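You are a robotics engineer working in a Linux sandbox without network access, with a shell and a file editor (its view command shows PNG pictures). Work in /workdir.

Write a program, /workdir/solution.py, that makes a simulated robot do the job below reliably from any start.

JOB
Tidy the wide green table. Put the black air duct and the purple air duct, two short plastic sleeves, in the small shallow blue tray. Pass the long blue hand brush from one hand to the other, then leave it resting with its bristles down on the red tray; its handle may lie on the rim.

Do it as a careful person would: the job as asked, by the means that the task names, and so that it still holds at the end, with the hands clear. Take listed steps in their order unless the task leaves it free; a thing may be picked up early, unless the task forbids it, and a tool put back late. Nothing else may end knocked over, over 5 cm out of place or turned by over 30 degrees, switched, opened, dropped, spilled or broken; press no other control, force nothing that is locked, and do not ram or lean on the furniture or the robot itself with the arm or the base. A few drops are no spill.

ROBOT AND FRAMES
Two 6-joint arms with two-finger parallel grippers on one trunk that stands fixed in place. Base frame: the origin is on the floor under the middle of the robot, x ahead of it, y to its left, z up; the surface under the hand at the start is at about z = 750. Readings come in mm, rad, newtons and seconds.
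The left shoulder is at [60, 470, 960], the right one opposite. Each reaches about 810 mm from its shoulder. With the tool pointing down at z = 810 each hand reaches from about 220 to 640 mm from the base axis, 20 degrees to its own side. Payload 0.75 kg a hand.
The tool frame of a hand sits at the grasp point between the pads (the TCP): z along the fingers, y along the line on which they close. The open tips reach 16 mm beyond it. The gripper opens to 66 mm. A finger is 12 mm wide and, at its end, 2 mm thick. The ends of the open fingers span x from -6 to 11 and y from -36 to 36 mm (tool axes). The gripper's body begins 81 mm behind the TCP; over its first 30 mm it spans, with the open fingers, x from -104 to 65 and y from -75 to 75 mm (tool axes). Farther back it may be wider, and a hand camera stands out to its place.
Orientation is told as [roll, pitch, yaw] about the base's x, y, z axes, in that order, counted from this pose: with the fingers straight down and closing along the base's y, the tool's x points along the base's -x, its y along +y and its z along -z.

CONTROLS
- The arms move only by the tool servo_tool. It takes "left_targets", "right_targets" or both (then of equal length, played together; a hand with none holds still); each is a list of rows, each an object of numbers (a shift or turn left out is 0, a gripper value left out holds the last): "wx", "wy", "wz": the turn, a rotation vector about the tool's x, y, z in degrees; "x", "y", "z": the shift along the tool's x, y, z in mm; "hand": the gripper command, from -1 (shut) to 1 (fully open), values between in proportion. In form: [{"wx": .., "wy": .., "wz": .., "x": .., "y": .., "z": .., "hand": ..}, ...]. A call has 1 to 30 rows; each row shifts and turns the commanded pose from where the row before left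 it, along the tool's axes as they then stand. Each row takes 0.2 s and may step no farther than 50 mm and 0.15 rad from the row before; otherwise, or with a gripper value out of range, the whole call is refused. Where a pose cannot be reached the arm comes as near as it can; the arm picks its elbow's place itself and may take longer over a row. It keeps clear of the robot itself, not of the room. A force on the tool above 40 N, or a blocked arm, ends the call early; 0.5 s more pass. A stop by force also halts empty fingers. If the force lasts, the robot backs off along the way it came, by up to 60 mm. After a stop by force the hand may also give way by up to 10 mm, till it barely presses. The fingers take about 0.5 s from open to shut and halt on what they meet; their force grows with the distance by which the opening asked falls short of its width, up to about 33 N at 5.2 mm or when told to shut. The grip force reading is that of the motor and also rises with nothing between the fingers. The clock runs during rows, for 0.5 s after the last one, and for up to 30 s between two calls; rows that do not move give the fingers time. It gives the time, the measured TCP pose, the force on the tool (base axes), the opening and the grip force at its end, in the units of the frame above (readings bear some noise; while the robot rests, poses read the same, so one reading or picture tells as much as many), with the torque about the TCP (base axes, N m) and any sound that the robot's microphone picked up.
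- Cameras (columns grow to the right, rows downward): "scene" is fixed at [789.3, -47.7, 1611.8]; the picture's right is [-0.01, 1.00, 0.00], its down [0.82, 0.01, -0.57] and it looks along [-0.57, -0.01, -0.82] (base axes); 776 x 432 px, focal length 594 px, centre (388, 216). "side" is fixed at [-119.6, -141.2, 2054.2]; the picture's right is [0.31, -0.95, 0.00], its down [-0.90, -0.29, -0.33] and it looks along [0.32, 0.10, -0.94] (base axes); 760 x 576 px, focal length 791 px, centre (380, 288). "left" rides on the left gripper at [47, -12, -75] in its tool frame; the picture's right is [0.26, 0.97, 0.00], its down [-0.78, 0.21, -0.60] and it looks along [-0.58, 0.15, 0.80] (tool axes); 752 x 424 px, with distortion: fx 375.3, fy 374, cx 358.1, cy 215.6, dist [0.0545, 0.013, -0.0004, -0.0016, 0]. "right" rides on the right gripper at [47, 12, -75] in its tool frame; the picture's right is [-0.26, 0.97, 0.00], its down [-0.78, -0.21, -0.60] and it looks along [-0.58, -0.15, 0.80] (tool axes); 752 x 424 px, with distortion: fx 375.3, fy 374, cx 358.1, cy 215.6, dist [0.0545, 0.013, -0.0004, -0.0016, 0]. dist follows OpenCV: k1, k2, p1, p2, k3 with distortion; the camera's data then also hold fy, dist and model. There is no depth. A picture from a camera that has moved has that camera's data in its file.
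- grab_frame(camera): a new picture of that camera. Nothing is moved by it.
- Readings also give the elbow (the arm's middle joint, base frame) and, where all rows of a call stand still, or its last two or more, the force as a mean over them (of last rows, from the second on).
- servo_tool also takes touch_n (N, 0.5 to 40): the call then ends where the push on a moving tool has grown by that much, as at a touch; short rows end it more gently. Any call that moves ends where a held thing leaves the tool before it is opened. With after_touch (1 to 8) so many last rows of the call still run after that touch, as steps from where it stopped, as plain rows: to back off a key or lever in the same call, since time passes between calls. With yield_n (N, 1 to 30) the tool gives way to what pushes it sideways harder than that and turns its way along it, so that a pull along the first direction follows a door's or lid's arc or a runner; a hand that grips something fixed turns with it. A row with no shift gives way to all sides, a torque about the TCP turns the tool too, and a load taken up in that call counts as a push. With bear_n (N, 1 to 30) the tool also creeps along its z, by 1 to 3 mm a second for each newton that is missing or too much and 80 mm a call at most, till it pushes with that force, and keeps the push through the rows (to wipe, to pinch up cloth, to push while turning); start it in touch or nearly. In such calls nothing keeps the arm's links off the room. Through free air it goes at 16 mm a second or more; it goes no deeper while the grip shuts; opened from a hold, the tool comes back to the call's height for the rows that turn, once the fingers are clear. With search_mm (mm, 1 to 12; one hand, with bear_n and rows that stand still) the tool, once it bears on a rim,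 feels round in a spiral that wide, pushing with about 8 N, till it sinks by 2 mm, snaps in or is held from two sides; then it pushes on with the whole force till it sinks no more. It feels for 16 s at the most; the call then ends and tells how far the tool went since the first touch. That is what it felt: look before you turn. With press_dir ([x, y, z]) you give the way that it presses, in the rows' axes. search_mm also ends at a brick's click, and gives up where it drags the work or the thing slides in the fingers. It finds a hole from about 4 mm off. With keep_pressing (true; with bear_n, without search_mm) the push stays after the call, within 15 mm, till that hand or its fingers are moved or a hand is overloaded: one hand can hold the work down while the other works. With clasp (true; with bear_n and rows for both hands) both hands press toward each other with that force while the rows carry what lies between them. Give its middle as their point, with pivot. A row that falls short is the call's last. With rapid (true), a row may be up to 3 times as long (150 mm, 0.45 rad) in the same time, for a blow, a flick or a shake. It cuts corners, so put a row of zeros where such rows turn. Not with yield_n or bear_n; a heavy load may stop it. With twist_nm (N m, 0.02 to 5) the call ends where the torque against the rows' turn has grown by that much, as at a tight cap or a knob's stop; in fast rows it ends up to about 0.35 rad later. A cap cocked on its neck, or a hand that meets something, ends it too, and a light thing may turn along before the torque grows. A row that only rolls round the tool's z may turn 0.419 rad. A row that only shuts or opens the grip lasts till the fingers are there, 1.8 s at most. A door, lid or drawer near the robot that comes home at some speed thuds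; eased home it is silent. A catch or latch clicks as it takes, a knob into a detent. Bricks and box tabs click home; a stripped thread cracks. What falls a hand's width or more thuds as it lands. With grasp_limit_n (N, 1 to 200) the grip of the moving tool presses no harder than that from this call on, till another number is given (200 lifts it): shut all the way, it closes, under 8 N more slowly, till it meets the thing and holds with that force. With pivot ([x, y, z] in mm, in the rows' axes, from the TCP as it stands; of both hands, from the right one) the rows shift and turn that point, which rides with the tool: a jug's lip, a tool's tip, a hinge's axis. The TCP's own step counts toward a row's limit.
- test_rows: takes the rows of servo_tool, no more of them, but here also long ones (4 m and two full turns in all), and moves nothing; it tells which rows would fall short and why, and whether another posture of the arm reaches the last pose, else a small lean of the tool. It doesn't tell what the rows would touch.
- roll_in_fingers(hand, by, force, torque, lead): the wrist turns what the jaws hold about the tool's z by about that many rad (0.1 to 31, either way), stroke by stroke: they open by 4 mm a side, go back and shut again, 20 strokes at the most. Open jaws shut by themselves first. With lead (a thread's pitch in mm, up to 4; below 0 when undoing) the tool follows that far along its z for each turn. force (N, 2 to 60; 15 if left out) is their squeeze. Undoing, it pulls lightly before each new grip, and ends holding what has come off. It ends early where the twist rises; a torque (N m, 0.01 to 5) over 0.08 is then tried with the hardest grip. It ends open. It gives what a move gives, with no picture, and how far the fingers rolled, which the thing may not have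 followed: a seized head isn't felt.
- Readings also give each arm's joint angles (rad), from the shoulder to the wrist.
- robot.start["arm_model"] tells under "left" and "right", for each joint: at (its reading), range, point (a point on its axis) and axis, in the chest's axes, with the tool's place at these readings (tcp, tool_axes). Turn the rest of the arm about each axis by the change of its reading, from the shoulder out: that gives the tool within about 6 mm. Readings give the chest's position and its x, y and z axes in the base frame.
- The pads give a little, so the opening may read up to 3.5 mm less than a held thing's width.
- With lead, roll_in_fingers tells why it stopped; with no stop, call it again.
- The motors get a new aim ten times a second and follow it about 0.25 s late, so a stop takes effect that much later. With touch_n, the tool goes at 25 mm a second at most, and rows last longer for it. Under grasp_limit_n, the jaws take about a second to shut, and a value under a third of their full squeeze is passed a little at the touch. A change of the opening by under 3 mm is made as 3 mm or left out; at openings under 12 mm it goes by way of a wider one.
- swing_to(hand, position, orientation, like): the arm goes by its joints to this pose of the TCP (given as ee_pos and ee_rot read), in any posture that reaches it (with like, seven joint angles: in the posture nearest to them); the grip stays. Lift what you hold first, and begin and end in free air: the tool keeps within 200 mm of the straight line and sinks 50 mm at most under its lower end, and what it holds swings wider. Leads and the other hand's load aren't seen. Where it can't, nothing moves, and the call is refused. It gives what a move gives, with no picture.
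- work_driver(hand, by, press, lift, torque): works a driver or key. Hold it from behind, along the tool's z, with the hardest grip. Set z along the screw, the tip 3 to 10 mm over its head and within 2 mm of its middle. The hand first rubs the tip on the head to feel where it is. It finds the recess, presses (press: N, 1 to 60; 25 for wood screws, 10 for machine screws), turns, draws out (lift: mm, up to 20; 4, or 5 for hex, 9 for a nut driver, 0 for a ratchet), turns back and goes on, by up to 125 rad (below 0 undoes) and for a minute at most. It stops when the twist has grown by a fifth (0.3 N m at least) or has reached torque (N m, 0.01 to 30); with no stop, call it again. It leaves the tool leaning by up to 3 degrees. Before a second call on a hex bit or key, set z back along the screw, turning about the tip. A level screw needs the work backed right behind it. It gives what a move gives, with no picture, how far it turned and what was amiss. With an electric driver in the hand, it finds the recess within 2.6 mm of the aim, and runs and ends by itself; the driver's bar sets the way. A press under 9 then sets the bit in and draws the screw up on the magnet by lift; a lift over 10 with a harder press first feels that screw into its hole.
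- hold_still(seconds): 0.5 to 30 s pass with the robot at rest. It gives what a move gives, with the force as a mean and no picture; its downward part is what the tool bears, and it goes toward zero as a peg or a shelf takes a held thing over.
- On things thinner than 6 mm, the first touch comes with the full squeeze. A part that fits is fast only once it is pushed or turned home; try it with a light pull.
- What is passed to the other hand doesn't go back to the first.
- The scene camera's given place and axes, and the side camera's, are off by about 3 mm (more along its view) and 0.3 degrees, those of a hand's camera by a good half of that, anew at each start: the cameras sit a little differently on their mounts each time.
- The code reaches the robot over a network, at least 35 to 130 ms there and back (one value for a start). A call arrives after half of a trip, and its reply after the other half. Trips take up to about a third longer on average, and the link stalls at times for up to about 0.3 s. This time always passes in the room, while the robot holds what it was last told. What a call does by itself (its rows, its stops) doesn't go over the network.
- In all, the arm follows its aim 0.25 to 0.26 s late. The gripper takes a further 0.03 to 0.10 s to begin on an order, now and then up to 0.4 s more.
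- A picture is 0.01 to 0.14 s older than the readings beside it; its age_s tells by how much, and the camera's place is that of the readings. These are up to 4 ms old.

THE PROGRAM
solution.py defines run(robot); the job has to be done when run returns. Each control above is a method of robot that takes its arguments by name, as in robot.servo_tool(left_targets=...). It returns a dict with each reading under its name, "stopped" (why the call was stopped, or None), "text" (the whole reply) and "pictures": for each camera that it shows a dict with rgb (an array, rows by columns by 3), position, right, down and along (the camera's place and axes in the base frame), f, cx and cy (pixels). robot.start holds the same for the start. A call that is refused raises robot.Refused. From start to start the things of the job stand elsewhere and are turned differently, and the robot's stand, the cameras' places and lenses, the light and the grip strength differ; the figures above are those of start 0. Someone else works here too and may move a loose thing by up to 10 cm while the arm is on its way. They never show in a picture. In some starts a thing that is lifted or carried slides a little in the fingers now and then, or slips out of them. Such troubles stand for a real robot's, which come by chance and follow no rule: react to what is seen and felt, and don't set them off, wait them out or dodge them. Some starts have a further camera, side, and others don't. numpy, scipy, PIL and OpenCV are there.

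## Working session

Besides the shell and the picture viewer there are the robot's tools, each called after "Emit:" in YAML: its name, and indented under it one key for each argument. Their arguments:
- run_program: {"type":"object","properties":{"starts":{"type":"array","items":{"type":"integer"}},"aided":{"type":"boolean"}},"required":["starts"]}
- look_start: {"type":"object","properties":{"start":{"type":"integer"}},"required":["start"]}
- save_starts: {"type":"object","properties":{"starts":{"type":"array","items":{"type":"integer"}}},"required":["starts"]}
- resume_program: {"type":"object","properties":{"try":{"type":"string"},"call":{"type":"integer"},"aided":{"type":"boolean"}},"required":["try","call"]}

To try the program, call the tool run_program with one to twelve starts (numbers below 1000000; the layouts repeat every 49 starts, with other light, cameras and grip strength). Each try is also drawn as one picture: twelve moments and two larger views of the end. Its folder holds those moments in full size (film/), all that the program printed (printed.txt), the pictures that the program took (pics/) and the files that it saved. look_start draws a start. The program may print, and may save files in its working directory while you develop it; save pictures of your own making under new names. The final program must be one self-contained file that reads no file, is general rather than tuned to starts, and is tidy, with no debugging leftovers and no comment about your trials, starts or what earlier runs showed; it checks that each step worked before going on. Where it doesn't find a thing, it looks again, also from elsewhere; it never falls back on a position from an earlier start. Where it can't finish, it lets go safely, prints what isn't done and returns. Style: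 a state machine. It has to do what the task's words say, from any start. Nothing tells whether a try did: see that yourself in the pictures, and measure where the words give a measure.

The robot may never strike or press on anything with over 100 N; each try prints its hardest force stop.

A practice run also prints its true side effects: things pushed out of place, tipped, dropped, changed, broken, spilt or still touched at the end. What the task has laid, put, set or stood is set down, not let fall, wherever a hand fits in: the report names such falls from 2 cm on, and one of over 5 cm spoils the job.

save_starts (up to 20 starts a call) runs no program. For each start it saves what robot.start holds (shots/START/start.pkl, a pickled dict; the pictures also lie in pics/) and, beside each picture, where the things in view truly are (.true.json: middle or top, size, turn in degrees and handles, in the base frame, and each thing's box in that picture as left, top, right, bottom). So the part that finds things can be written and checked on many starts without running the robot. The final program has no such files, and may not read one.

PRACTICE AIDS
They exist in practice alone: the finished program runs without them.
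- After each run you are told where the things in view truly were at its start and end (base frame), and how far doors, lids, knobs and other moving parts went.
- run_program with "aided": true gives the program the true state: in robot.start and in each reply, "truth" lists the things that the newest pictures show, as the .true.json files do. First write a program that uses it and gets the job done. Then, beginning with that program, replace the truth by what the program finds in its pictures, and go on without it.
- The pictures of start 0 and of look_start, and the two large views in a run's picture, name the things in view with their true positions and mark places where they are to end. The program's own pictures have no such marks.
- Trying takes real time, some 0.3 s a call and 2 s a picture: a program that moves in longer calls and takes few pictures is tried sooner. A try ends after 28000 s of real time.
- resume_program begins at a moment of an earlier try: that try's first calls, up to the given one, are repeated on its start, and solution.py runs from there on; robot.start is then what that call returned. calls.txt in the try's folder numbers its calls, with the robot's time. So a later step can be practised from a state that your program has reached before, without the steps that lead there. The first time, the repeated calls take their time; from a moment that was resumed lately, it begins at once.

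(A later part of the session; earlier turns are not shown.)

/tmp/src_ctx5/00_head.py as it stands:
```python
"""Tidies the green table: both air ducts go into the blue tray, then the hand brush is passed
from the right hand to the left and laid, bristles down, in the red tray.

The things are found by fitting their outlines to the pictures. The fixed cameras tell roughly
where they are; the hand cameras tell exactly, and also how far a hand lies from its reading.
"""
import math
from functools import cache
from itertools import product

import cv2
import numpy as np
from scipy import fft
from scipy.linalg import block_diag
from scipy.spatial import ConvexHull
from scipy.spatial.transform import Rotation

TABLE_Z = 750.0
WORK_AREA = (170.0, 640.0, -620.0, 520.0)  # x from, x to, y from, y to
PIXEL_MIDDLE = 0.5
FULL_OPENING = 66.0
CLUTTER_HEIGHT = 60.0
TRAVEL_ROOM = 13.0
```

```bash
cd /workdir; ls; wc -l src/*.py; ls runs | tail -20
```

```text
build.py
dev
pics
runs
shots
solution.py
src
start0
    24 src/00_head.py
   175 src/10_geometry.py
   124 src/20_models.py
   322 src/30_vision.py
   275 src/40_arm.py
   363 src/45_world.py
   322 src/50_plans.py
   458 src/60_job.py
  2063 total
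024_start2475
024_start2537
025_start2537
026_start2537
027_start1455
027_start2537
027_start2678
027_start2733
027_start2783
027_start2833
027_start2889
027_start2923
028_start2833
028_start2882
028_start2931
028_start2980
029_start2980
029_start3029
029_start3078
029_start3127
```

```bash
cd /workdir; cat src/60_job.py
```

```text
# ------------------------------------------------------------------ the job

MOST_SETBACKS = 14   # for each thing
MOST_STEPS = 400
FAIR_COST = 40.0     # where the plain way costs more, the thing may first be moved to a better spot
CRAMPED_COST = 14.0  # where reaching round the brush costs more, it may first be pulled out into the open
SWAP_COST = 35.0     # for a giver of the brush that is not the first hand to have held it


class Job:
    """The state machine. Each state is a method that does one step, checks it and returns the next state."""

    def __init__(self, robot):
        self.robot, self.world = robot, World(robot)
        things = self.world.things
        self.left, self.right = (self.world.arms[side] for side in ("left", "right"))
        self.red, self.blue, self.brush = (things[name] for name in ("red tray", "blue tray", "brush"))
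        self.ducts = [things["black duct"], things["purple duct"]]
        self.trays = {**dict.fromkeys(self.ducts, self.blue), self.brush: self.red}   # in the order of the job
        self.setbacks = dict.fromkeys(self.trays, 0)
        self.done = set()         # the things that have been set down in their trays and seen there
        self.unseen = {self.blue}   # the things that are yet to be looked at closely
        self.shifted = set()      # the things that have been moved to a better spot
        self.pulls = 0            # how often the brush has been pulled along the table
        self.giver = None         # the hand that first held the brush
        self.taker = None         # the hand that it has been passed to
        self.thing = self.ducts[0]
        self.arm = self.grip = None
        self.purpose = None       # the state that deals with the thing once it is held
        self.stopped_arm = None

    def run(self):
        state = self.survey
        for _ in range(MOST_STEPS):
            self.world.debug_state(self, state)  # DEV
            try:
                state = state()
            except Stopped as stop:
                self.stopped_arm, state = stop.arm, self.recover
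            if state is None:
                break
        undone = [thing.name for thing in self.trays if thing not in self.done]
        print("Not done: " + ", ".join(undone) if undone else "The job is done.")

    # ---- steps that several states share

    def setback(self, state, weight=1):
        """Counts a failed step, and goes on with this state unless there have been too many."""
        self.setbacks[self.thing] += weight
        return state if self.setbacks[self.thing] < MOST_SETBACKS else self.choose

    def park(self, arm):
        sign = 1 if arm is self.left else -1
        spot = pose((340, sign * 400, 980), tool_axes(-sign * 0.25))
        if not arm.load and distance(arm.pose, spot) > 30:
            self.world.travel(arm, spot)

    def lose(self, thing):
        """Forgets where a thing is and how it lies."""
        thing.pose, thing.askew = None, True
        self.unseen.add(thing)
        self.done.discard(thing)
        self.shifted.discard(thing)

    def look_down_on(self, points, height, thing):
        """Seeks a thing with the camera of the free hand that gets the better view of the points."""
        world = self.world
        plans = [(*plan_lookout(world, arm, points, height), arm) for arm in (self.left, self.right) if not arm.load]
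        _, view, arm = min(plans, key=lambda plan: plan[0])
        if view is None:
            return None
        self.park(world.other(arm))
        arm.set_opening(FULL_OPENING)
        world.travel(arm, view)
        return world.look(arm, thing, anew=True)

    def back_off_to_view(self, arm, thing, T):
        """Takes the hand to where it sees the thing, turned as T and back from it."""
        view = plan_view(self.world, arm, [T], carry(thing.pose, thing.points))[1]
        self.world.travel(arm, T @ pose((0, 0, -100)) if view is None else view)

    def reach_in(self, arm, thing, opening):
        """Brings the open fingers round the thing, looking on the way; tells whether they got there."""
        def goal(back=0.0):
            return thing.pose @ self.grip.pose @ pose((0, 0, -back))

        world = self.world
        if abs(arm.opening - opening) > 2:
            arm.set_opening(opening)
        arm.move(goal(STAND_OFF + 6), within=8.0)
        for back in (STAND_OFF - 10, 0.0, 0.0):
            expected, changes = goal(), world.changes
            if world.look(arm, thing) is False or offset(goal(), expected, 60) > 15 or world.changes > changes:
                return False
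            if arm.miss(goal()) < 3.5:
                return True
            arm.move(goal(back), pace=9.0, within=2.0)
            world.debug_miss(arm, back, arm.miss(goal(back)))  # DEV
            if arm.miss(goal(back)) > 7:
                break
        if arm.miss(goal()) > 5:
            arm.troubles.append(goal())
            return False
        return True

    def take_hold(self, arm, thing, opening):
        """Reaches in and shuts the fingers; tells whether they hold the thing, and else draws them back."""
        if self.reach_in(arm, thing, opening):
            arm.set_opening(0.0)
            if -6 < arm.opening - self.grip.width < 10:
                arm.take(thing, self.grip)
                return True
            arm.troubles.append(arm.pose)
            arm.set_opening(max(opening, arm.opening + 6))
        arm.draw_back(60)
        return False

    def let_go(self, arm, side):
        """Opens the fingers by so much a side and draws them back."""
        arm.load = None
        arm.set_opening(arm.opening + 2 * side)
        arm.draw_back(50)

    def above(self, arm, place, level):
        """The hand's pose with the held thing over a place, and all of it higher than this level."""
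        goal = place @ inverse(arm.grip)
        return shifted(goal, UP * (level - arm.points(goal)[-len(arm.load.points):, 2].min()))

    def set_down(self, arm, place, side):
        """Lowers the held thing onto its place and lets it go."""
        thing, goal = arm.load, place @ inverse(arm.grip)
        above = min(arm.pose[2, 3] - goal[2, 3], 30.0)
        arm.move(shifted(goal, UP * above), pace=10.0, within=3.0)
        arm.move(shifted(goal, -1.5 * UP), pace=6.0)
        if arm.pose[2, 3] > goal[2, 3] + 3:
            arm.move(shifted(goal, -1.5 * UP), pace=6.0)
        thing.pose = shifted(place, (arm.pose - goal)[:3, 3] * (1, 1, 0))
        thing.askew = bool(place[2, 2] < 0.9999)
        self.let_go(arm, side)

    def in_its_tray(self, thing):
        """Tells whether a duct lies in the blue tray, or the brush has its bristles down in the red one."""
        tray = self.trays[thing]
        if thing.pose is None or tray.pose is None:
            return False
        points = carry(thing.pose, thing.points)
        if thing is self.brush:
            points = points[thing.points[:, 2] < 1]
        low = points[:, 2].min() < TABLE_Z + TRAY_FLOOR + 14
        return low and tray.inset(points).min() > 2 and (thing is not self.brush or thing.pose[2, 2] > 0.9)

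    def put_in(self, arm, tray, place, side):
        """Sets the held thing down at a place in a tray, unless that has moved or the thing has slid."""
        world, rim = self.world, TABLE_Z + tray.size[2]
        expected, in_tray = tray.pose, inverse(tray.pose) @ place
        world.travel(arm, self.above(arm, place, rim + 25))
        for last_look in (False, True):
            world.survey([tray] + [arm.load] * (arm.load is self.brush))
            if tray.pose is not None:
                world.look(arm, tray)
            if tray.pose is None or offset(tray.pose, expected, 80) > (6 if last_look else 15) or not arm.holds():
                return self.setback(self.choose)
            expected = tray.pose
            if not last_look:
                arm.move(self.above(arm, tray.pose @ in_tray, rim + 10), pace=10.0, within=3.0)
        self.set_down(arm, tray.pose @ in_tray, side)
        return self.verify

    # ---- the states

    def survey(self):
        """Finds the things with the fixed cameras."""
        world = self.world
        world.survey([thing for thing in world.things.values() if thing not in self.done and not world.holder(thing)])
        return self.choose

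    def choose(self):
        """Decides what comes next."""
        waiting = [t for t in self.trays if t not in self.done and self.setbacks[t] < MOST_SETBACKS]
        for arm in (self.left, self.right):
            if arm.load and not arm.holds():
                self.stopped_arm = arm
                return self.recover
            if arm.load:
                self.thing, self.arm = arm.load, arm
                if arm.load not in waiting:
                    return self.put_aside
                return self.search if self.trays[arm.load].pose is None else self.purpose
        if not waiting:
            return self.check
        thing = self.thing = waiting[0]
        if thing.pose is None or self.trays[thing].pose is None:
            return self.search
        if self.trays[thing] in self.unseen:
            return self.inspect
        return self.study if thing in self.unseen else self.approach

    def search(self):
        """Looks again with the arms out of the way, and then with a hand's camera along the table."""
        world = self.world
        missing = self.trays[self.thing] if self.trays[self.thing].pose is None else self.thing
        for arm in (self.left, self.right):
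            self.park(arm)
        self.survey()
        if missing.pose is None and missing is self.thing and not missing.askew:
            self.lose(missing)
            self.survey()
        for y in (100, -100, 300, -300):
            if missing.pose is None:
                self.look_down_on(box(240, 480, y - 80, y + 80, TABLE_Z, TABLE_Z), 300, missing)
        if missing.pose is None:
            missing.not_at.clear()
        return self.setback(self.choose, 5 if missing.pose is None else 1)

    def inspect(self):
        """Looks closely at the small tray, which leaves the fingers little room."""
        tray = self.trays[self.thing]
        self.unseen.discard(tray)
        if self.look_down_on(carry(tray.pose, tray.points), 190, tray):
            return self.choose
        return self.setback(self.survey)

    def study(self):
        """Looks closely at a thing that has fallen, to learn how it lies."""
        thing = self.thing
        place = thing.pose
        if self.look_down_on(carry(place, thing.points), 230 if thing is self.brush else 140, thing):
            self.unseen.discard(thing)
            return self.approach
        thing.not_at.append(place)
        self.lose(thing)
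        return self.setback(self.choose)

    def spots(self, arm, lay):
        """The spots to which this hand may shift the thing, which lies or hangs so."""
        sequels = []
        for hand in self.hands() if self.thing is self.brush else ():
            cost, grip = handiest_grip(self.world, hand, passed=bool(self.taker))
            sequels += [(cost + SWAP_COST * (hand is not arm), hand, grip)] * bool(grip)
        return free_spots(self.world, self.thing, lay, sequels)

    def hands(self):
        """The hands that may pick the thing up: the brush does not go back once it has been passed."""
        return [self.taker] if self.thing is self.brush and self.taker else [self.left, self.right]

    def cramping(self, grip):
        """The cost of reaching round the thing with this grip."""
        return fetch_opening(self.world, self.thing, self.thing.pose, grip)[0] if grip else math.inf

    def plan(self):
        """Chooses the hand and the grip for picking the thing up, and what is to follow."""
        world, thing = self.world, self.thing
        if thing is not self.brush:
            purpose, planner = self.stow, plan_duct_fetch
        else:
            purpose, planner = (self.lay, plan_brush_refetch) if self.taker else (self.present, plan_brush_fetch)
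        limit, self.grip = MOST_COST, None
        for arm in [self.left] if purpose == self.stow else self.hands():
            swap = SWAP_COST * (purpose == self.present and self.giver is world.other(arm))
            cost, grip = planner(world, arm, thing, limit - swap)
            world.debug_plans([(cost, grip, arm)])  # DEV
            if grip:
                limit, self.arm, self.grip, self.purpose = cost + swap, arm, grip, purpose
        if limit > FAIR_COST and not (self.grip and thing in self.shifted):
            for arm in self.hands():
                cost, grip = plan_shift(world, arm, thing, carrying_grips(thing), self.spots(arm, thing.pose), limit)
                world.debug_plans([(cost, grip, arm)])  # DEV
                if grip:
                    limit, self.arm, self.grip, self.purpose = cost, arm, grip, self.shift
        if thing is self.brush and not thing.askew and self.pulls < 2 and self.cramping(self.grip) > CRAMPED_COST:
            limit = MOST_COST
            for arm in self.hands():
                spots = pulled_spots(world, arm, thing, thing.pose)
                cost, grip = plan_shift(world, arm, thing, PULLING_GRIPS, spots, limit)
                world.debug_plans([(cost, grip, arm)])  # DEV
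                if self.cramping(grip) < self.cramping(self.grip):
                    limit, self.arm, self.grip, self.purpose = cost, arm, grip, self.pull

    def approach(self):
        """Takes a hand to where it sees the thing from near its grip."""
        world, thing = self.world, self.thing
        self.plan()
        if self.grip is None:
            self.lose(thing)
            return self.setback(self.choose, 4)
        self.park(world.other(self.arm))
        place, changes, cramping = thing.pose, world.changes, self.cramping(self.grip)
        self.back_off_to_view(self.arm, thing, place @ self.grip.pose)
        if not world.look(self.arm, thing):
            thing.not_at.append(place)
            self.arm.troubles.append(place @ self.grip.pose)
            thing.pose = None
            return self.setback(self.survey)
        if not thing.askew:
            world.near_edge = min(world.near_edge, carry(thing.pose, thing.middle)[0])
        as_planned = (offset(thing.pose, place, 100) < 22 and world.changes == changes
                      and self.cramping(self.grip) < max(cramping + 6, CRAMPED_COST))
        return self.pick if as_planned else self.setback(self.approach, 0.5)

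    def pick(self):
        """Takes hold of the thing and lifts it."""
        arm, thing = self.arm, self.thing
        opening = fetch_opening(self.world, thing, thing.pose, self.grip)[1]
        if opening is None or not self.take_hold(arm, thing, opening):
            return self.setback(self.approach)
        thing.not_at, thing.witnesses = [], []
        if thing is self.brush:
            self.giver = self.giver or arm
        if self.purpose != self.pull:
            self.world.get_clear(arm)
            arm.move(shifted(arm.pose, 15 * UP), pace=8.0)
        return self.choose

    def stow(self):
        """Sets the held duct down in the blue tray."""
        world, arm = self.world, self.arm
        others = [duct for duct in self.ducts if duct is not self.thing and self.in_its_tray(duct)]
        place = plan_stow(world, arm, alone=not others)
        return self.setback(self.shift, 3) if place is None else self.put_in(arm, self.blue, place, 4.5)

    def present(self):
        """Holds the brush out to the other hand."""
        world, giver = self.world, self.arm
        world.survey([self.red], forget=False)
        held, taker = inverse(giver.grip), world.other(giver)
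        grip = plan_taking(world, giver, held, laying_costs(world, taker))[1]
        if grip is None:
            return self.setback(self.shift, 3)
        self.grip = grip
        world.travel(giver, plan_meeting(world, {giver: held, taker: grip.pose})[1] @ held)
        world.look(giver)
        world.survey([self.brush])
        rolled = abs(self.brush.pose[2, 1]) > 0.3
        return self.take_over if giver.holds() and not rolled else self.setback(self.choose, 0.5)

    def take_over(self):
        """The other hand takes hold of the brush, and the first lets go."""
        world, giver, brush = self.world, self.arm, self.brush
        taker = world.other(giver)
        self.back_off_to_view(taker, brush, brush.pose @ self.grip.pose)
        if not (world.look(taker, brush) and giver.holds() and self.take_hold(taker, brush, self.grip.width + 22)):
            self.park(taker)
            return self.setback(self.choose)
        self.arm, self.purpose = taker, self.lay
        self.let_go(giver, 11)
        if taker.holds():
            self.taker = taker
            self.park(giver)
            world.look(taker)
            world.survey([brush])
        return self.choose

    def lay(self):
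        """Lays the held brush down with its bristles in the red tray."""
        world, arm = self.world, self.arm
        self.taker = arm
        self.park(world.other(arm))
        place = plan_rest(world, arm, inverse(arm.grip), self.grip.width)[1]
        return self.setback(self.shift, 3) if place is None else self.put_in(arm, self.red, place, 7)

    def verify(self):
        """Makes sure that the thing which was set down rests in its tray."""
        world, arm, thing = self.world, self.arm, self.thing
        self.back_off_to_view(arm, thing, arm.pose @ pose((0, 0, 40)))
        seen = world.look(arm, thing)
        if not seen or not self.in_its_tray(thing):
            thing.askew = True
            seen = self.look_down_on(carry(thing.pose, thing.points), 230 if thing is self.brush else 140, thing)
        if not seen:
            self.lose(thing)
        elif self.in_its_tray(thing):
            self.done.add(thing)
            return self.choose
        return self.setback(self.choose, 2)

    def shift(self):
        """Sets the held thing down on a free part of the table."""
        world, arm, thing = self.world, self.arm, self.thing
        spots = self.spots(arm, arm.pose @ arm.grip)
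        place = plan_spot(world, arm, thing, inverse(arm.grip), arm.opening, spots)[1]
        if place is None:
            return self.setback(self.survey, 6)
        world.travel(arm, self.above(arm, place, TABLE_Z + 20))
        world.look(arm)
        self.set_down(arm, place, 7)
        self.shifted.add(thing)
        return self.setback(self.choose)

    def pull(self):
        """Pulls the brush along the table by its handle, out of a slot that leaves the fingers no room."""
        world, arm, brush = self.world, self.arm, self.brush
        lay = arm.pose @ arm.grip
        place = plan_spot(world, arm, brush, inverse(arm.grip), arm.opening, pulled_spots(world, arm, brush, lay))[1]
        self.pulls += 1
        if place is None:
            self.let_go(arm, 4.5)
        else:
            along = heading(yaw_of(lay))
            arm.move(shifted(arm.pose, along * (along @ (place - lay)[:3, 3]) + 4 * UP), pace=10.0)
            self.set_down(arm, place, 7)
        return self.setback(self.choose)

    def recover(self):
        """After a move has been stopped: notes what has fallen, and gets the hand clear."""
        world, arm = self.world, self.stopped_arm
        self.setbacks[self.thing] += 1
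        world.note(self.robot.hold_still(seconds=1.0))
        fallen = [hand for hand in (self.left, self.right) if hand.load and not hand.holds()]
        for hand in fallen:
            self.lose(hand.load)
            hand.load = None
        if not fallen:
            arm.troubles.append(arm.pose)
        if self.setbacks[self.thing] > 2 * MOST_SETBACKS:
            return None
        if arm.load:
            arm.move(shifted(arm.pose, 15 * UP + arm.relief()), pace=8.0)
            return self.choose
        arm.set_opening(arm.opening + 10)
        arm.draw_back(40)
        for hand in (self.left, self.right):
            self.park(hand)
        return self.survey

    def put_aside(self):
        """Gives the held thing up: it is set down on a free spot, or else on whatever is below it."""
        arm = self.arm
        if self.setbacks[self.thing] < MOST_SETBACKS + 4:
            self.shift()
        if arm.load:
            lowest = carry(arm.pose @ arm.grip, arm.load.points)
            drop = (lowest[:, 2] - self.world.support(lowest)).min()
            arm.move(shifted(arm.pose, -drop * UP), pace=6.0)
            arm.load.pose, arm.load.askew = arm.pose @ arm.grip, True
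            self.let_go(arm, 7)
        return self.choose

    def check(self):
        """Takes the hands away and makes sure that everything is still in its tray."""
        world = self.world
        for arm in (self.left, self.right):
            self.park(arm)
        places = {thing: thing.pose for thing in self.done}
        world.survey([self.red, self.blue] + list(self.done))
        for thing, place in places.items():
            if not self.in_its_tray(thing):
                self.thing, thing.pose, thing.askew = thing, place, True
                height = 230 if thing is self.brush else 140
                if not (self.look_down_on(carry(place, thing.points), height, thing) and self.in_its_tray(thing)):
                    self.lose(thing)
                    return self.setback(self.choose, 2)
        for arm in (self.left, self.right):
            self.park(arm)
        return None


def run(robot):
    Job(robot).run()
```

```bash
cd /workdir; cat src/50_plans.py
```

```text
# ------------------------------------------------------------------ choosing grips and places
# Each plan is the cheapest of many options; costs stand for a stretched arm, little room and the like.

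DUCT_WIDTH, HEAD_WIDTH, NECK_WIDTH = 2 * DUCT_RADIUS, 2 * HEAD_HALF_WIDTH, 2 * HANDLE_RADIUS
MOST_COST = 70.0   # a plan that costs more is not worth trying
STAND_OFF = 36.0   # how far short of a grip the hand takes its last look
MEETING_Z = TABLE_Z + RED_TRAY[2] + 32


class Grip:
    """A way to hold a thing: the tool's pose in the thing's frame, and the width between the pads."""

    def __init__(self, point, axes, depth, width, cost, sag=0.0, end=None, roll=0.0):
        self.held = pose(point, axes) @ pose((-0.5, 0.0, depth - 15.0))   # once the pads have squared the thing up
        self.pose = pose(point, turn((roll, 0, 0)) @ axes) @ pose((-0.5, 0.0, depth - 15.0))
        self.width, self.cost = width, cost
        self.sag = sag   # the angle by which the thing may sink
        self.end = end   # the brush's end toward which the hand leans


def cheapest(options, further_cost, limit=MOST_COST):
    """The option of the least total cost, from (first cost, option) pairs: (cost, option), or (inf, None)."""
    best = math.inf, None
    for cost, option in sorted(options, key=lambda pair: pair[0]):
        if cost >= limit:
            break
        cost += further_cost(option)
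        if cost < limit:
            best, limit = (cost, option), cost
    return best


def no_cost(_):
    return 0.0


def crowding(world, points, but=None):
    """The cost of the hand's points being near other things; inf where they are in one."""
    room = min(gap(points, world.in_the_way(but)), gap(points, [(PLATFORM, np.eye(4), 0.0)]) - 3)
    if room < -5 or (points[:, 2] - TABLE_Z).min() < 2:
        return math.inf
    return short_of(room, 9, 2.5) + short_of(world.clutter_gap(points), 10, 8)


def duct_grips(duct):
    """Grips across the sleeve, from above, however the duct lies."""
    axis, back = duct.pose[:3, 2], duct.pose[:3, :3].T
    yaws = math.atan2(axis[1], axis[0]) + np.radians(np.arange(-180, 180, 15))
    for yaw, lean in product(yaws, (-20, 0, 10, 20, 30, 40, 48)):
        axes = tool_axes(yaw, math.radians(lean))
        if abs(axes[:, 1] @ axis) < 0.2:
            yield Grip((0, 0, 13 + 3.5 * axis[2]), back @ axes, 8.0, DUCT_WIDTH, (lean / 25) ** 2 + (lean < 0))


def head_grips():
    """Each hand takes one end of the brush and leans away from the other.

    The head's flat sides hold it the better, the nearer to its balance point.
    """
    grips = []
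    for end, inward, places, leans in (("front", 0.0, (-112, -95, -75, -55), range(0, 61, 10)),
                                       ("rear", math.pi, (5, -15, -35), (0, 11, 22))):
        for x, lean, roll in product(places, leans, (np.eye(3), HALF_TURN)):
            cost = ((x - BRUSH_BALANCE) / 48) ** 4 + ((lean - 15) / 30) ** 2
            axes = tool_axes(inward, math.radians(lean)) @ roll
            grips.append(Grip((x, 0, 52), axes, 13.0, HEAD_WIDTH, cost, 0.06 + abs(x - BRUSH_BALANCE) / 900, end))
    return grips


def handle_grips(places, tilts, depth):
    """Grips at these (x, lean) on the handle, from above or tilted to a side; the pads roll it onto its flats."""
    grips = []
    for (x, lean), tilt in product(places, {sign * tilt for tilt in tilts for sign in (-1, 1)}):
        square = 90 * round(tilt / 90)
        axes = turn((math.radians(square), 0, 0)) @ tool_axes(math.pi, math.radians(lean))
        grips.append(Grip(handle_axis(x), axes, depth, NECK_WIDTH, 4 + abs(tilt) / 5, 0.16, "rear",
                          math.radians(tilt - square)))
    return grips


NECK_PLACES = ((40, 30), (48, 38), (54, 43))   # in these grips the handle's end bears against the hand
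NECK_GRIPS = handle_grips(NECK_PLACES, (0, 15, 26), 13.0)
BRUSH_GRIPS = head_grips() + NECK_GRIPS + handle_grips(NECK_PLACES, (62, 75, 88), 8.0)
TAKING_GRIPS = [g for g in BRUSH_GRIPS if abs(g.pose[2, 1]) < 0.01]
PULLING_GRIPS = handle_grips(product((75, 95, 115), (0, 20)), (0, 12), 5.0)


def fetch_opening(world, thing, place, grip):
    """The cost of reaching round a thing, and the opening that leaves most room inside and outside the fingers."""
    def cost(opening):
        points = hand_points(opening)
        return crowding(world, np.vstack([carry(T, points - (0, 0, back)) for back in (0, 20, STAND_OFF + 6)]), thing)

    T, bodies = place @ grip.pose, world.obstacles(thing)
    way_out = 12.0 * overhung(carry(T, hand_points(grip.width)), bodies)
    if (grip.pose != grip.held).any():
        way_out += short_of(gap(carry(T @ inverse(grip.held), thing.points), bodies), 0, 3)
    openings = [min(grip.width + 2 * side, FULL_OPENING) for side in (10.5, 7, 4.5, 3)]
    return cheapest([(way_out + short_of((o - grip.width) / 2, 10, 2.5), o) for o in openings], cost)


def carrying_grips(thing):
    return BRUSH_GRIPS if thing.name == "brush" else list(duct_grips(thing))


def plan_fetch(world, arm, thing, place, grips, least, further_cost, limit):
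    """The cost and the best of these grips on a thing at a place; least is a floor under their further cost."""
    def further(grip):
        cost = fetch_opening(world, thing, place, grip)[0] - least(grip)
        return cost + (further_cost(grip) if cost < math.inf else 0)

    options = [(g.cost + arm.strain(place @ g.pose), g) for g in grips]
    return cheapest([(cost + least(g), g) for cost, g in options if cost < limit], further, limit)


def wrist_turned(arm, T):
    """The cost of a wrist that is turned far from its middle."""
    q = arm.link.solve(arm.as_read(T))
    return (q[5] / 1.3) ** 2 + (q[3] / 0.8) ** 2


def plan_duct_fetch(world, arm, duct, limit):
    """The cost and the grip with which this hand picks a duct up."""
    def turned(grip):
        return wrist_turned(arm, duct.pose @ grip.pose)

    return plan_fetch(world, arm, duct, duct.pose, duct_grips(duct), turned, turned, limit)


def plan_place(world, arm, thing, held, width, places, further_cost):
    """The cheapest of these places for a thing, held with the tool at this pose in its frame."""
    costs, poses = (np.array(column) for column in zip(*places))
    points = hand_points(width + 10)

    def further(T):
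        cost = arm.twist(T @ held)
        cost += further_cost(T) if cost < math.inf else 0
        return cost + (crowding(world, carry(T @ held, points), thing) if cost < math.inf else 0)

    return cheapest(zip(costs + arm.stretch(poses @ held), poses), further)


def attitudes_to_set_down(thing, lay):
    """How a thing may be set down, with a cost each: upright, or a duct also inverted or as it lay."""
    return [(0.0, np.eye(3))] + [(4.0, UPSIDE_DOWN), (10.0, lay[:3, :3])] * (not thing.period)


def plan_stow(world, arm, alone):
    """Where the held duct is to stand in the tray; while it is alone there, it leaves room for the other."""
    tray, duct, held = world.things["blue tray"], arm.load, inverse(arm.grip)
    others = [(s, t.pose, 0.0) for t in world.resting() if t is not tray for s in t.obstacle]
    places = [(cost + (abs(along) - 33) ** 2 / 40, duct.set_on(tray.pose @ standing(along, 0, yaw, TRAY_FLOOR), attitude))
              for along in ((-33, 33) if alone else (-42, -33, -24, 24, 33, 42))
              for yaw in np.radians(np.arange(0, 360, 15))
              for cost, attitude in attitudes_to_set_down(duct, arm.pose @ arm.grip)]

    def further(T):
        room = gap(carry(T, duct.points), others)
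        return math.inf if room < 1 else short_of(room, 12, 3) + wrist_turned(arm, T @ held)

    return plan_place(world, arm, duct, held, DUCT_WIDTH, places, further)[1]


def brush_rests():
    """The poses, in the red tray's frame, in which the bristles stand on its floor and the handle lies on its rim."""
    inner = np.array(RED_TRAY[:2]) / 2 - TRAY_RIM
    head = box(HEAD_FRONT, HEAD_REAR, -HEAD_HALF_WIDTH, HEAD_HALF_WIDTH, 0, 0)
    toe = np.array([HEAD_FRONT + 4, 0, 0])
    rests = []
    for yaw, across, front in product(np.radians(np.arange(-30, 31, 7.5)), range(-45, 46, 15), (-97, -88, -75, -60, -50)):
        start = np.array([front, across, TRAY_FLOOR])
        to_rim = min((np.sign(d) * side - p) / d for d, side, p in zip(heading(yaw), inner, start) if abs(d) > 1e-6)
        crossing = to_rim + toe[0]
        rise = RED_TRAY[2] - TRAY_FLOOR - (handle_axis(crossing)[2] - HANDLE_RADIUS - 0.5)
        T = pose(start, turn(UP * yaw) @ turn((0, -rise / to_rim, 0))) @ pose(-toe)
        room = (inner - np.abs(carry(T, head)[:, :2])).min()
        square = abs((start + to_rim * heading(yaw))[1]) < inner[1] - 22
        if room > 11 and square and 36 < crossing < 100:
            cost = short_of(room, 22, 6) + (np.linalg.norm(T[:2, 3]) / 60) ** 2 + (yaw / 0.5) ** 2
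            rests += [(cost, T), (cost, pose(axes=HALF_TURN) @ T)]
    return rests


BRUSH_RESTS = brush_rests()


def plan_rest(world, arm, held, width):
    """The cost and the pose of the best rest for the brush, held with the tool at this pose in its frame."""
    tray, brush = world.things["red tray"], world.things["brush"]
    return plan_place(world, arm, brush, held, width, [(cost, tray.pose @ T) for cost, T in BRUSH_RESTS],
                      lambda T: short_of(world.clutter_gap(carry(T, brush.points)), 15, 8))


def laying_costs(world, arm):
    """Tells for a grip what it would cost this hand to lay the brush down with it."""
    return cache(lambda grip: plan_rest(world, arm, grip.held, grip.width)[0] + 6 * (grip.width == NECK_WIDTH))


def hands_apart(giving, taking):
    """The cost of the two hands being near each other, at these poses in the brush's frame."""
    if abs(giving[0, 3] - taking[0, 3]) < 50:
        return math.inf
    room = gap(carry(taking, hand_points(HEAD_WIDTH + 22)),
               [(s, giving @ T, 0.0) for s, T in hand_bodies(HEAD_WIDTH + 22)])
    return math.inf if room < 15 else short_of(room, 35, 10)


def plan_meeting(world, holds):
    """The cost and the pose of the brush where two hands meet; holds tells the tool's pose on it for each arm."""
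    tray = world.things["red tray"].pose
    left, right = (holds[world.arms[side]] for side in ("left", "right"))
    toward_left = math.pi / 2 if left[0, 3] > right[0, 3] else -math.pi / 2
    steps = np.array(list(product((-60, -30, 0, 30), (-80, -40, 0, 40, 80), (-0.3, 0, 0.3))))
    poses = np.array([standing(tray[0, 3] - 35 + x, tray[1, 3] + 150 + y, toward_left + yaw, MEETING_Z)
                      for x, y, yaw in steps])
    costs = ((steps / (50, 70, 0.4)) ** 2).sum(1) + sum(arm.stretch(poses @ G) for arm, G in holds.items())

    def further(T):
        cost = sum(arm.twist(T @ G @ pose((0, 0, -back))) / 2 for arm, G in holds.items() for back in (0, 70))
        hands = np.vstack([carry(T @ G, hand_points(FULL_OPENING)) for G in holds.values()])
        return cost + (crowding(world, hands, world.things["brush"]) if cost < math.inf else 0)

    return cheapest(zip(costs, poses), further, 30.0)


def plan_taking(world, giver, held, laying, limit=MOST_COST):
    """The cost and the grip for the hand that takes the brush from the giver's tool at this pose on it."""
    def further(grip):
        cost = laying(grip)
        cost += hands_apart(held, grip.pose) if cost < limit else 0
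        return cost + (plan_meeting(world, {giver: held, world.other(giver): grip.pose})[0] if cost < limit else 0)

    return cheapest([(g.cost, g) for g in TAKING_GRIPS if (g.end == "rear") == (g.pose[0, 3] > held[0, 3])],
                    further, limit)


def plan_brush_fetch(world, giver, brush, limit):
    """The cost and the grip with which this hand picks the brush up for the other to take over and lay down."""
    laying = laying_costs(world, world.other(giver))
    least = {end: cheapest([(g.cost, g) for g in TAKING_GRIPS if g.end != end], laying, limit)[0]
             for end in ("front", "rear")}
    return plan_fetch(world, giver, brush, brush.pose, BRUSH_GRIPS, lambda grip: least[grip.end],
                      lambda grip: plan_taking(world, giver, grip.held, laying, limit)[0], limit)


def plan_brush_refetch(world, arm, brush, limit):
    """The cost and the grip with which this hand picks the brush up to lay it down itself."""
    return plan_fetch(world, arm, brush, brush.pose, BRUSH_GRIPS, no_cost, laying_costs(world, arm), limit)


def handiest_grip(world, arm, passed):
    """The cost and the grip with which this hand best goes on with the brush, wherever that lies."""
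    laying = laying_costs(world, arm if passed else world.other(arm))
    return cheapest([(g.cost, g) for g in TAKING_GRIPS],
                    laying if passed else lambda grip: plan_taking(world, arm, grip.held, laying)[0])


def room_on_table(world, thing, T, near_edge):
    """The room round a thing that stands at T; none where that is too far beyond the table's known edge."""
    points = carry(T, thing.points)
    if points[points[:, 2] < TABLE_Z + 5, 0].min() < near_edge - 20:
        return 0.0
    return min(gap(points, world.obstacles(thing)), world.clutter_gap(points))


def free_spots(world, thing, lay, sequels):
    """Places on the bare table, between the arms, with room all round for the thing; each with a cost.

    That includes the cheapest of the sequels, which are (cost, arm, grip) for picking it up again.
    """
    places = []
    for x, y, yaw in product(range(230, 500, 30), range(-110, 200, 30), np.radians(np.arange(0, 360, 30))):
        for cost, attitude in attitudes_to_set_down(thing, lay):
            T = thing.set_on(standing(x, y, yaw), attitude)
            room = room_on_table(world, thing, T, world.near_edge)
            if room > 10:
                cost += min((c + arm.strain(T @ grip.pose) for c, arm, grip in sequels), default=0)
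                places.append((cost + short_of(room, 40, 8) + ((x - 330) / 150) ** 2 + (y / 100) ** 2, T))
    return sorted(places, key=lambda place: place[0])[:150]


def pulled_spots(world, arm, brush, lay):
    """Places to which the brush, which lies so, may be pulled lengthwise; each with the cost of taking its neck."""
    start, places = standing(*carry(lay, handle_axis(0))[:2], yaw_of(lay)), []
    for pull in (50, 90, 130, 170, 210):
        for yaw in (0, -0.07, 0.07, -0.14, 0.14):
            T = start @ standing(HEAD_FRONT + pull, 0, yaw, 0) @ pose((-HEAD_FRONT, 0, 0))
            room = room_on_table(world, brush, T, min(world.near_edge, start[0, 3] - 5))
            if room > 1:
                cost = plan_fetch(world, arm, brush, T, NECK_GRIPS, no_cost, no_cost, MOST_COST)[0]
                places.append((cost + short_of(room, 8, 3) + pull / 100, T))
            elif not yaw:
                return places
    return places


def plan_spot(world, arm, thing, held, width, spots):
    """The cost and the pose of the best of these spots for a thing, held with the tool at this pose in its frame."""
    return plan_place(world, arm, thing, held, width, spots, no_cost) if spots else (math.inf, None)


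def plan_shift(world, arm, thing, grips, spots, limit):
    """The cost and the best of these grips for this hand to move a thing to one of these spots."""
    least = min((cost for cost, _ in spots), default=math.inf)
    return plan_fetch(world, arm, thing, thing.pose, grips, lambda _: least,
                      lambda grip: plan_spot(world, arm, thing, grip.held, grip.width, spots)[0], limit)


def plan_view(world, arm, poses, points):
    """The cost and the pose of a hand, turned as one of these poses and back from it, that has the points in view."""
    bodies, points = world.around(arm), points[::max(len(points) // 40, 1)]
    views = [((aside / 60) ** 2 + ((back - 110) / 50) ** 2, T @ pose((aside, 0, -back)))
             for T, aside, back in product(poses, range(-60, 61, 20), (70, 100, 130))]
    return cheapest([(cost + 6 * (1 - arm.shows(V, points)), V) for cost, V in views],
                    lambda V: arm.strain(V) / 3 + short_of(gap(arm.points(V), bodies), 30, 5), 200.0)


def plan_lookout(world, arm, points, height):
    """The cost and the pose of a hand that looks down on the points from about this height over them."""
    above = points.mean(axis=0) + UP * (height - 110)
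    poses = [pose(above, tool_axes(yaw, lean)) for yaw in np.radians(np.arange(-90, 91, 30)) for lean in (-0.3, 0.1, 0.5)]
    return plan_view(world, arm, poses, points)
```

```bash
cd /workdir; cat src/00_head.py src/40_arm.py
```

```text
"""Tidies the green table: both air ducts go into the blue tray, then the hand brush is passed
from one hand to the other and laid, bristles down, in the red tray.

The things are found by fitting their outlines to the pictures. The fixed cameras tell roughly
where they are; the hand cameras tell exactly, and also how far a hand lies from its reading.
"""
import math
from functools import cache
from itertools import product

import cv2
import numpy as np
from scipy import fft
from scipy.linalg import block_diag
from scipy.spatial import ConvexHull
from scipy.spatial.transform import Rotation

TABLE_Z = 750.0
WORK_AREA = (170.0, 640.0, -620.0, 520.0)  # x from, x to, y from, y to
PIXEL_MIDDLE = 0.5
FULL_OPENING = 66.0
CLUTTER_HEIGHT = 60.0
TRAVEL_ROOM = 13.0
ROUGH, SURE = 7.0, 3.0   # how far off a thing may be, as a fixed camera or a hand's camera has seen it
# ------------------------------------------------------------------ the arms

class Linkage:
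    """One arm's kinematics: waist, shoulder, elbow and a wrist of three crossing axes."""

    def __init__(self, model, chest):
        self.used = [i for i, (low, high) in enumerate(model["range"]) if high > low]
        at = np.array(model["at"])[self.used]
        self.limits = np.array(model["range"])[self.used]
        points = carry(chest, np.array(model["point"])[self.used])
        axes = unit(np.array(model["axis"])[self.used])
        self.shoulder = points[1]
        upper, fore = points[2] - points[1], points[4] - points[2]
        tool = carry(chest, model["tcp"]) - points[4]
        self.upper, self.fore, self.tool = (np.linalg.norm(v) for v in (upper, fore, tool))
        self.signs = np.sign([axes[0, 2], 1, 1, axes[3] @ fore, 1, axes[5] @ tool])
        ahead = heading(self.signs[0] * at[0])
        self.upper_rise = math.atan2(upper[2], upper @ ahead) + at[1]  # both with the joints at zero
        self.fore_rise = math.atan2(fore[2], fore @ ahead) + at[1] + at[2]
        self.rest_axes = turn((0, -math.pi / 2, 0)) @ TOOL_DOWN

    def joints(self, q):
        """Where the shoulder, the elbow and the wrist are."""
        ahead, rise, pitch = heading(self.signs[0] * q[0]), self.upper_rise - q[1], q[1] + q[2] - self.fore_rise
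        elbow = self.shoulder + self.upper * (math.cos(rise) * ahead + math.sin(rise) * UP)
        return self.shoulder, elbow, elbow + self.fore * (math.cos(pitch) * ahead - math.sin(pitch) * UP)

    def forward(self, q):
        a = q * self.signs
        forearm = Rotation.from_euler("ZY", [a[0], a[1] + a[2] - self.fore_rise])
        axes = (forearm * Rotation.from_euler("XYX", a[3:])).as_matrix()
        return pose(self.joints(q)[2] + self.tool * axes[:, 0], axes @ self.rest_axes)

    def spare(self, T):
        """How much farther from the shoulder the wrist could be than it is with the tool at T."""
        wrist = T[..., :3, 3] - self.tool * T[..., :3, 2]
        return self.upper + self.fore - np.linalg.norm(wrist - self.shoulder, axis=-1)

    def solve(self, T, near=None):
        """The joint angles for a pose: nearest to given ones, or else with the wrist bent down."""
        x, y, z = T[:3, 3] - self.tool * T[:3, 2] - self.shoulder
        span = self.upper + self.fore - max(self.spare(T), 0.01)
        waist, rise = math.atan2(y, x), math.atan2(z, math.hypot(x, y))
        upper, fore = (math.acos(np.clip((a * a + span * span - b * b) / (2 * a * span), -1, 1))
                       for a, b in ((self.upper, self.fore), (self.fore, self.upper)))
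        shoulder, pitch = self.upper_rise - rise - upper, fore - rise
        M = Rotation.from_euler("ZY", [waist, pitch]).as_matrix().T @ T[:3, :3] @ self.rest_axes.T
        options = []
        for s in (1, -1):
            wrist = (math.atan2(s * M[1, 0], -s * M[2, 0]), s * math.acos(np.clip(M[0, 0], -1, 1)),
                     math.atan2(s * M[0, 1], s * M[0, 2]))
            q = np.array([waist, shoulder, pitch + self.fore_rise - shoulder, *wrist]) * self.signs
            options.append(q if near is None else near + wrap(q - near))
        return options[0] if near is None else min(options, key=lambda q: np.abs(q - near).sum())

    def play(self, q):
        """How far the joints are from the nearest of their limits."""
        return min((q - self.limits[:, 0]).min(), (self.limits[:, 1] - q).min())


def tool_pose(reply, side):
    return pose(reply[f"{side}_ee_pos"],
                Rotation.from_euler("xyz", reply[f"{side}_ee_rot"]).as_matrix() @ TOOL_DOWN)


class Stopped(Exception):
    """A move ended early: by a force, a blocked arm or a lost load."""

    def __init__(self, arm, why):
        super().__init__(why)
        self.arm = arm


class Arm:
    """Moves one hand to true poses, allowing for its joints' friction and its readings' error."""

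    def __init__(self, robot, side, note):
        start = robot.start
        self.robot, self.side, self.note = robot, side, note
        self.link = Linkage(start["arm_model"][side], pose(start["chest position"]))
        self.load, self.grip = None, None    # the held thing, and its pose in the tool frame
        self.sag = 0.0                       # the angle by which that may sink between the pads
        self.cocked = None                   # the grip on it, for as long as the pads have not squared it up
        self.update(start)
        self.camera = inverse(self.reading) @ picture_pose(start["pictures"][side])
        self.aim = self.reading              # the commanded pose
        self.way = np.zeros(6)               # which way each joint last went
        self.lag_up = np.array([3, 13, 4, 5, 7, 5]) / 1000    # how far each joint trails its command
        self.lag_down = np.array([-2, -20, -11, -3, -5, -6]) / 1000
        self.skew = np.zeros(6)              # the step from the read pose to the true one
        self.skew_known = False
        self.troubles = []                   # the poses at which something went wrong

    def update(self, reply):
        self.reading = tool_pose(reply, self.side)
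        self.q = self.link.solve(self.reading, np.array(reply[f"{self.side}_joint angles"])[self.link.used])
        self.opening = reply[f"{self.side}_grip_width"]
        self.note_squaring()

    def take(self, thing, grip):
        self.load, self.grip, self.sag, self.cocked = thing, inverse(self.pose) @ thing.pose, grip.sag, grip
        self.note_squaring()

    def note_squaring(self):
        """The fingers close up as the thing between them rolls onto its flats."""
        if self.cocked and self.opening < self.cocked.width + 1:
            self.grip, self.cocked = self.grip @ self.cocked.pose @ inverse(self.cocked.held), None

    def see_at(self, reading):
        self.reading, self.q = reading, self.link.solve(reading, self.q)

    @property
    def pose(self):
        return nudged(self.reading, self.skew)

    def as_read(self, T):
        return nudged(T, -self.skew)

    def pose_at(self, q):
        return nudged(self.link.forward(q), self.skew)

    def stretch(self, T):
        """The cost of reaching as far as T, one pose or many; inf where it is too far."""
        spare = self.link.spare(T - pose(self.skew[:3]) + np.eye(4))
        return np.where(spare < 20, math.inf, short_of(spare, 80, 22) ** 2)

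    def twist(self, T):
        """The cost of the joints' angles at T, and of earlier troubles near it; inf at a joint's limit."""
        q = self.link.solve(self.as_read(T))
        play = self.link.play(q)
        if play < 0.08:
            return math.inf
        troubles = sum(12 * math.exp(-(offset(T, where, 100) / 30) ** 2) for where in self.troubles)
        return short_of(play, 0.3, 0.12) + short_of(abs(q[4]), 0.5, 0.15) + troubles

    def strain(self, T):
        stretch = float(self.stretch(T))
        return stretch + (self.twist(T) if stretch < math.inf else 0)

    def relief(self):
        """The shift that eases a far-stretched arm, in which friction reads as a great force."""
        shoulder, _, wrist = self.link.joints(self.q)
        return unit(shoulder - wrist) * max(65 - self.link.spare(self.reading), 0.0)

    def weight_factor(self, q):
        """The shoulder trails the more in lifting, the farther out the wrist is."""
        shoulder, _, wrist = self.link.joints(q)
        return np.array([1, (np.linalg.norm((wrist - shoulder)[:2]) / 400) ** 1.5, 1, 1, 1, 1])

    def send(self, rows, **options):
        for i in range(0, len(rows), 30):
            try:
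                reply = self.robot.servo_tool(**{f"{self.side}_targets": rows[i:i + 30]}, **options)
            except self.robot.Refused as refusal:
                self.aim = self.reading
                raise Stopped(self, str(refusal)) from refusal
            self.note(reply)
            if reply["stopped"]:
                self.aim = self.reading
                raise Stopped(self, reply["stopped"])

    def follow(self, path, **options):
        """Leads the joints through these angles, each commanded ahead by its expected lag."""
        last = self.q
        lag = self.link.solve(self.aim, last) - last
        rows, driven = [], np.zeros(6, bool)
        for q in path:
            going = np.abs(q - last) > 0.0012
            self.way = np.where(going, np.sign(q - last), self.way)
            lag = np.where(going, np.where(self.way > 0, self.lag_up, self.lag_down * self.weight_factor(q)), lag)
            last = np.where(going, q, last)
            driven |= going
            aim = self.link.forward(q + lag)
            step = step_between(self.aim, aim)
            count = math.ceil(max(np.linalg.norm(step[:3]) / 48, np.linalg.norm(step[3:]) / 0.145, 0.1))
            for _ in range(count):
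                local = (step.reshape(2, 3) / count) @ self.aim[:3, :3]
                values = [*local[0], *np.degrees(local[1])]
                rows.append(dict(zip(("x", "y", "z", "wx", "wy", "wz"), map(float, values))))
                self.aim = nudged(self.aim, step / count)
        self.send(rows, **options)
        self.learn_lag(driven)

    def learn_lag(self, driven):
        """Notes how far the joints trail. More than friction explains means that the robot cut the command short."""
        lag, factor = self.link.solve(self.aim, self.q) - self.q, self.weight_factor(self.q)
        up, down = np.clip(lag, -0.008, 0.03), np.clip(lag, -0.045 * factor, 0.008)
        self.lag_up = np.where(driven & (self.way > 0), up, self.lag_up)
        self.lag_down = np.where(driven & (self.way < 0), down / factor, self.lag_down)
        likely = np.where(self.way > 0, up, down)
        self.debug_lag(lag, likely)  # DEV
        if np.abs(lag - likely)[driven].max(initial=0) > 0.012:
            self.aim = self.link.forward(self.q + likely)

    def line(self, q, T, pace, long_way=False):
        """Joint angles along the straight line from q to the true pose T, about pace mm apart."""
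        start = self.link.forward(q)
        step = step_between(start, self.as_read(T))
        if long_way:
            step[3:] -= 2 * math.pi * unit(step[3:])
        count = math.ceil(max(np.linalg.norm(step[:3]), 260 * np.linalg.norm(step[3:]), 0.1) / pace)
        path = []
        for k in range(1, count + 1):
            q = self.link.solve(nudged(start, step * k / count), q)
            path.append(q)
        return path

    def sweep(self, q, T, pace):
        """Joint angles from q to the true pose T, all joints turning evenly."""
        change = self.link.solve(self.as_read(T)) - q
        poses = [self.link.forward(q + change * t) for t in np.linspace(0, 1, 9)]
        steps = np.array([step_between(a, b) for a, b in zip(poses, poses[1:])])
        length = max(np.linalg.norm(steps[:, :3], axis=1).sum(), 260 * np.linalg.norm(steps[:, 3:], axis=1).sum(),
                     150 * np.abs(change).max(), 0.1)
        count = math.ceil(length / pace)
        return [q + change * k / count for k in range(1, count + 1)]

    def ways(self, q, T, pace):
        """The smooth paths from q to the true pose T, the plainest first."""
        end = self.link.solve(self.as_read(T))
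        about_vertical = abs(unit(step_between(self.pose_at(q), T)[3:])[2]) > 0.95
        for long_way in (False, True)[:1 + bool(about_vertical)]:
            path = self.line(q, T, pace, long_way)
            smooth = np.abs(np.diff([q] + path, axis=0)).max() < 0.012 * pace
            if smooth and np.abs(path[-1] - end).max() < 0.01 and min(map(self.link.play, path)) > 0.03:
                yield path
        yield self.sweep(q, T, pace)

    def move(self, T, pace=20.0, within=None):
        """Goes straight to the true pose T, and corrects till it is within that many mm or is held up."""
        before = math.inf
        for _ in range(4):
            self.follow(self.line(self.q, T, pace))
            miss = self.miss(T)
            if within is None or miss < within or miss > max(0.7 * before, 6):
                break
            before = miss

    def draw_back(self, by):
        self.move(self.pose @ pose((0, 0, -by)), pace=12.0)

    def miss(self, T):
        return offset(self.pose, T, 100)

    def set_opening(self, opening):
        self.send([{"hand": float(np.clip(2 * opening / FULL_OPENING - 1, -1, 1))}])

    def bodies(self, margin):
        """The arm's and the hand's bodies, with their poses in the base frame."""
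        shoulder, elbow, wrist = self.link.joints(self.q)
        links = [link_solid(shoulder - 90 * UP, shoulder - 50 * UP, 60), link_solid(shoulder, elbow, 28),
                 link_solid(elbow, wrist, 30)]
        return ([(s, np.eye(4), margin) for s in links]
                + [(s, self.pose @ T, margin) for s, T in hand_bodies(self.opening)])

    def holds(self):
        return self.load is not None and self.opening > 12

    def points(self, T):
        """Points all over the hand at T, and over its load, as far down as that may sink."""
        points = carry(T, hand_points(self.opening))
        if self.load is None:
            return points
        load = carry(T @ self.grip, self.load.points)
        load[:, 2] -= self.sag * np.linalg.norm(load[:, :2] - T[:2, 3], axis=1)
        return np.vstack([points, load])

    def shows(self, T, points):
        """The share of the points that the hand's camera would see from T, past the fingers."""
        local = carry(inverse(T), points)
        seen = carry(inverse(self.camera), local)
        free = (np.abs(seen[:, :2]) < seen[:, 2:] * (0.85, 0.5)).all(axis=1)
        for solid, place in hand_bodies(self.opening, with_palm=False):
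            free &= solid.entry(self.camera[:3, 3] - place[:3, 3], local - place[:3, 3]) > 1
        return free.mean()
```

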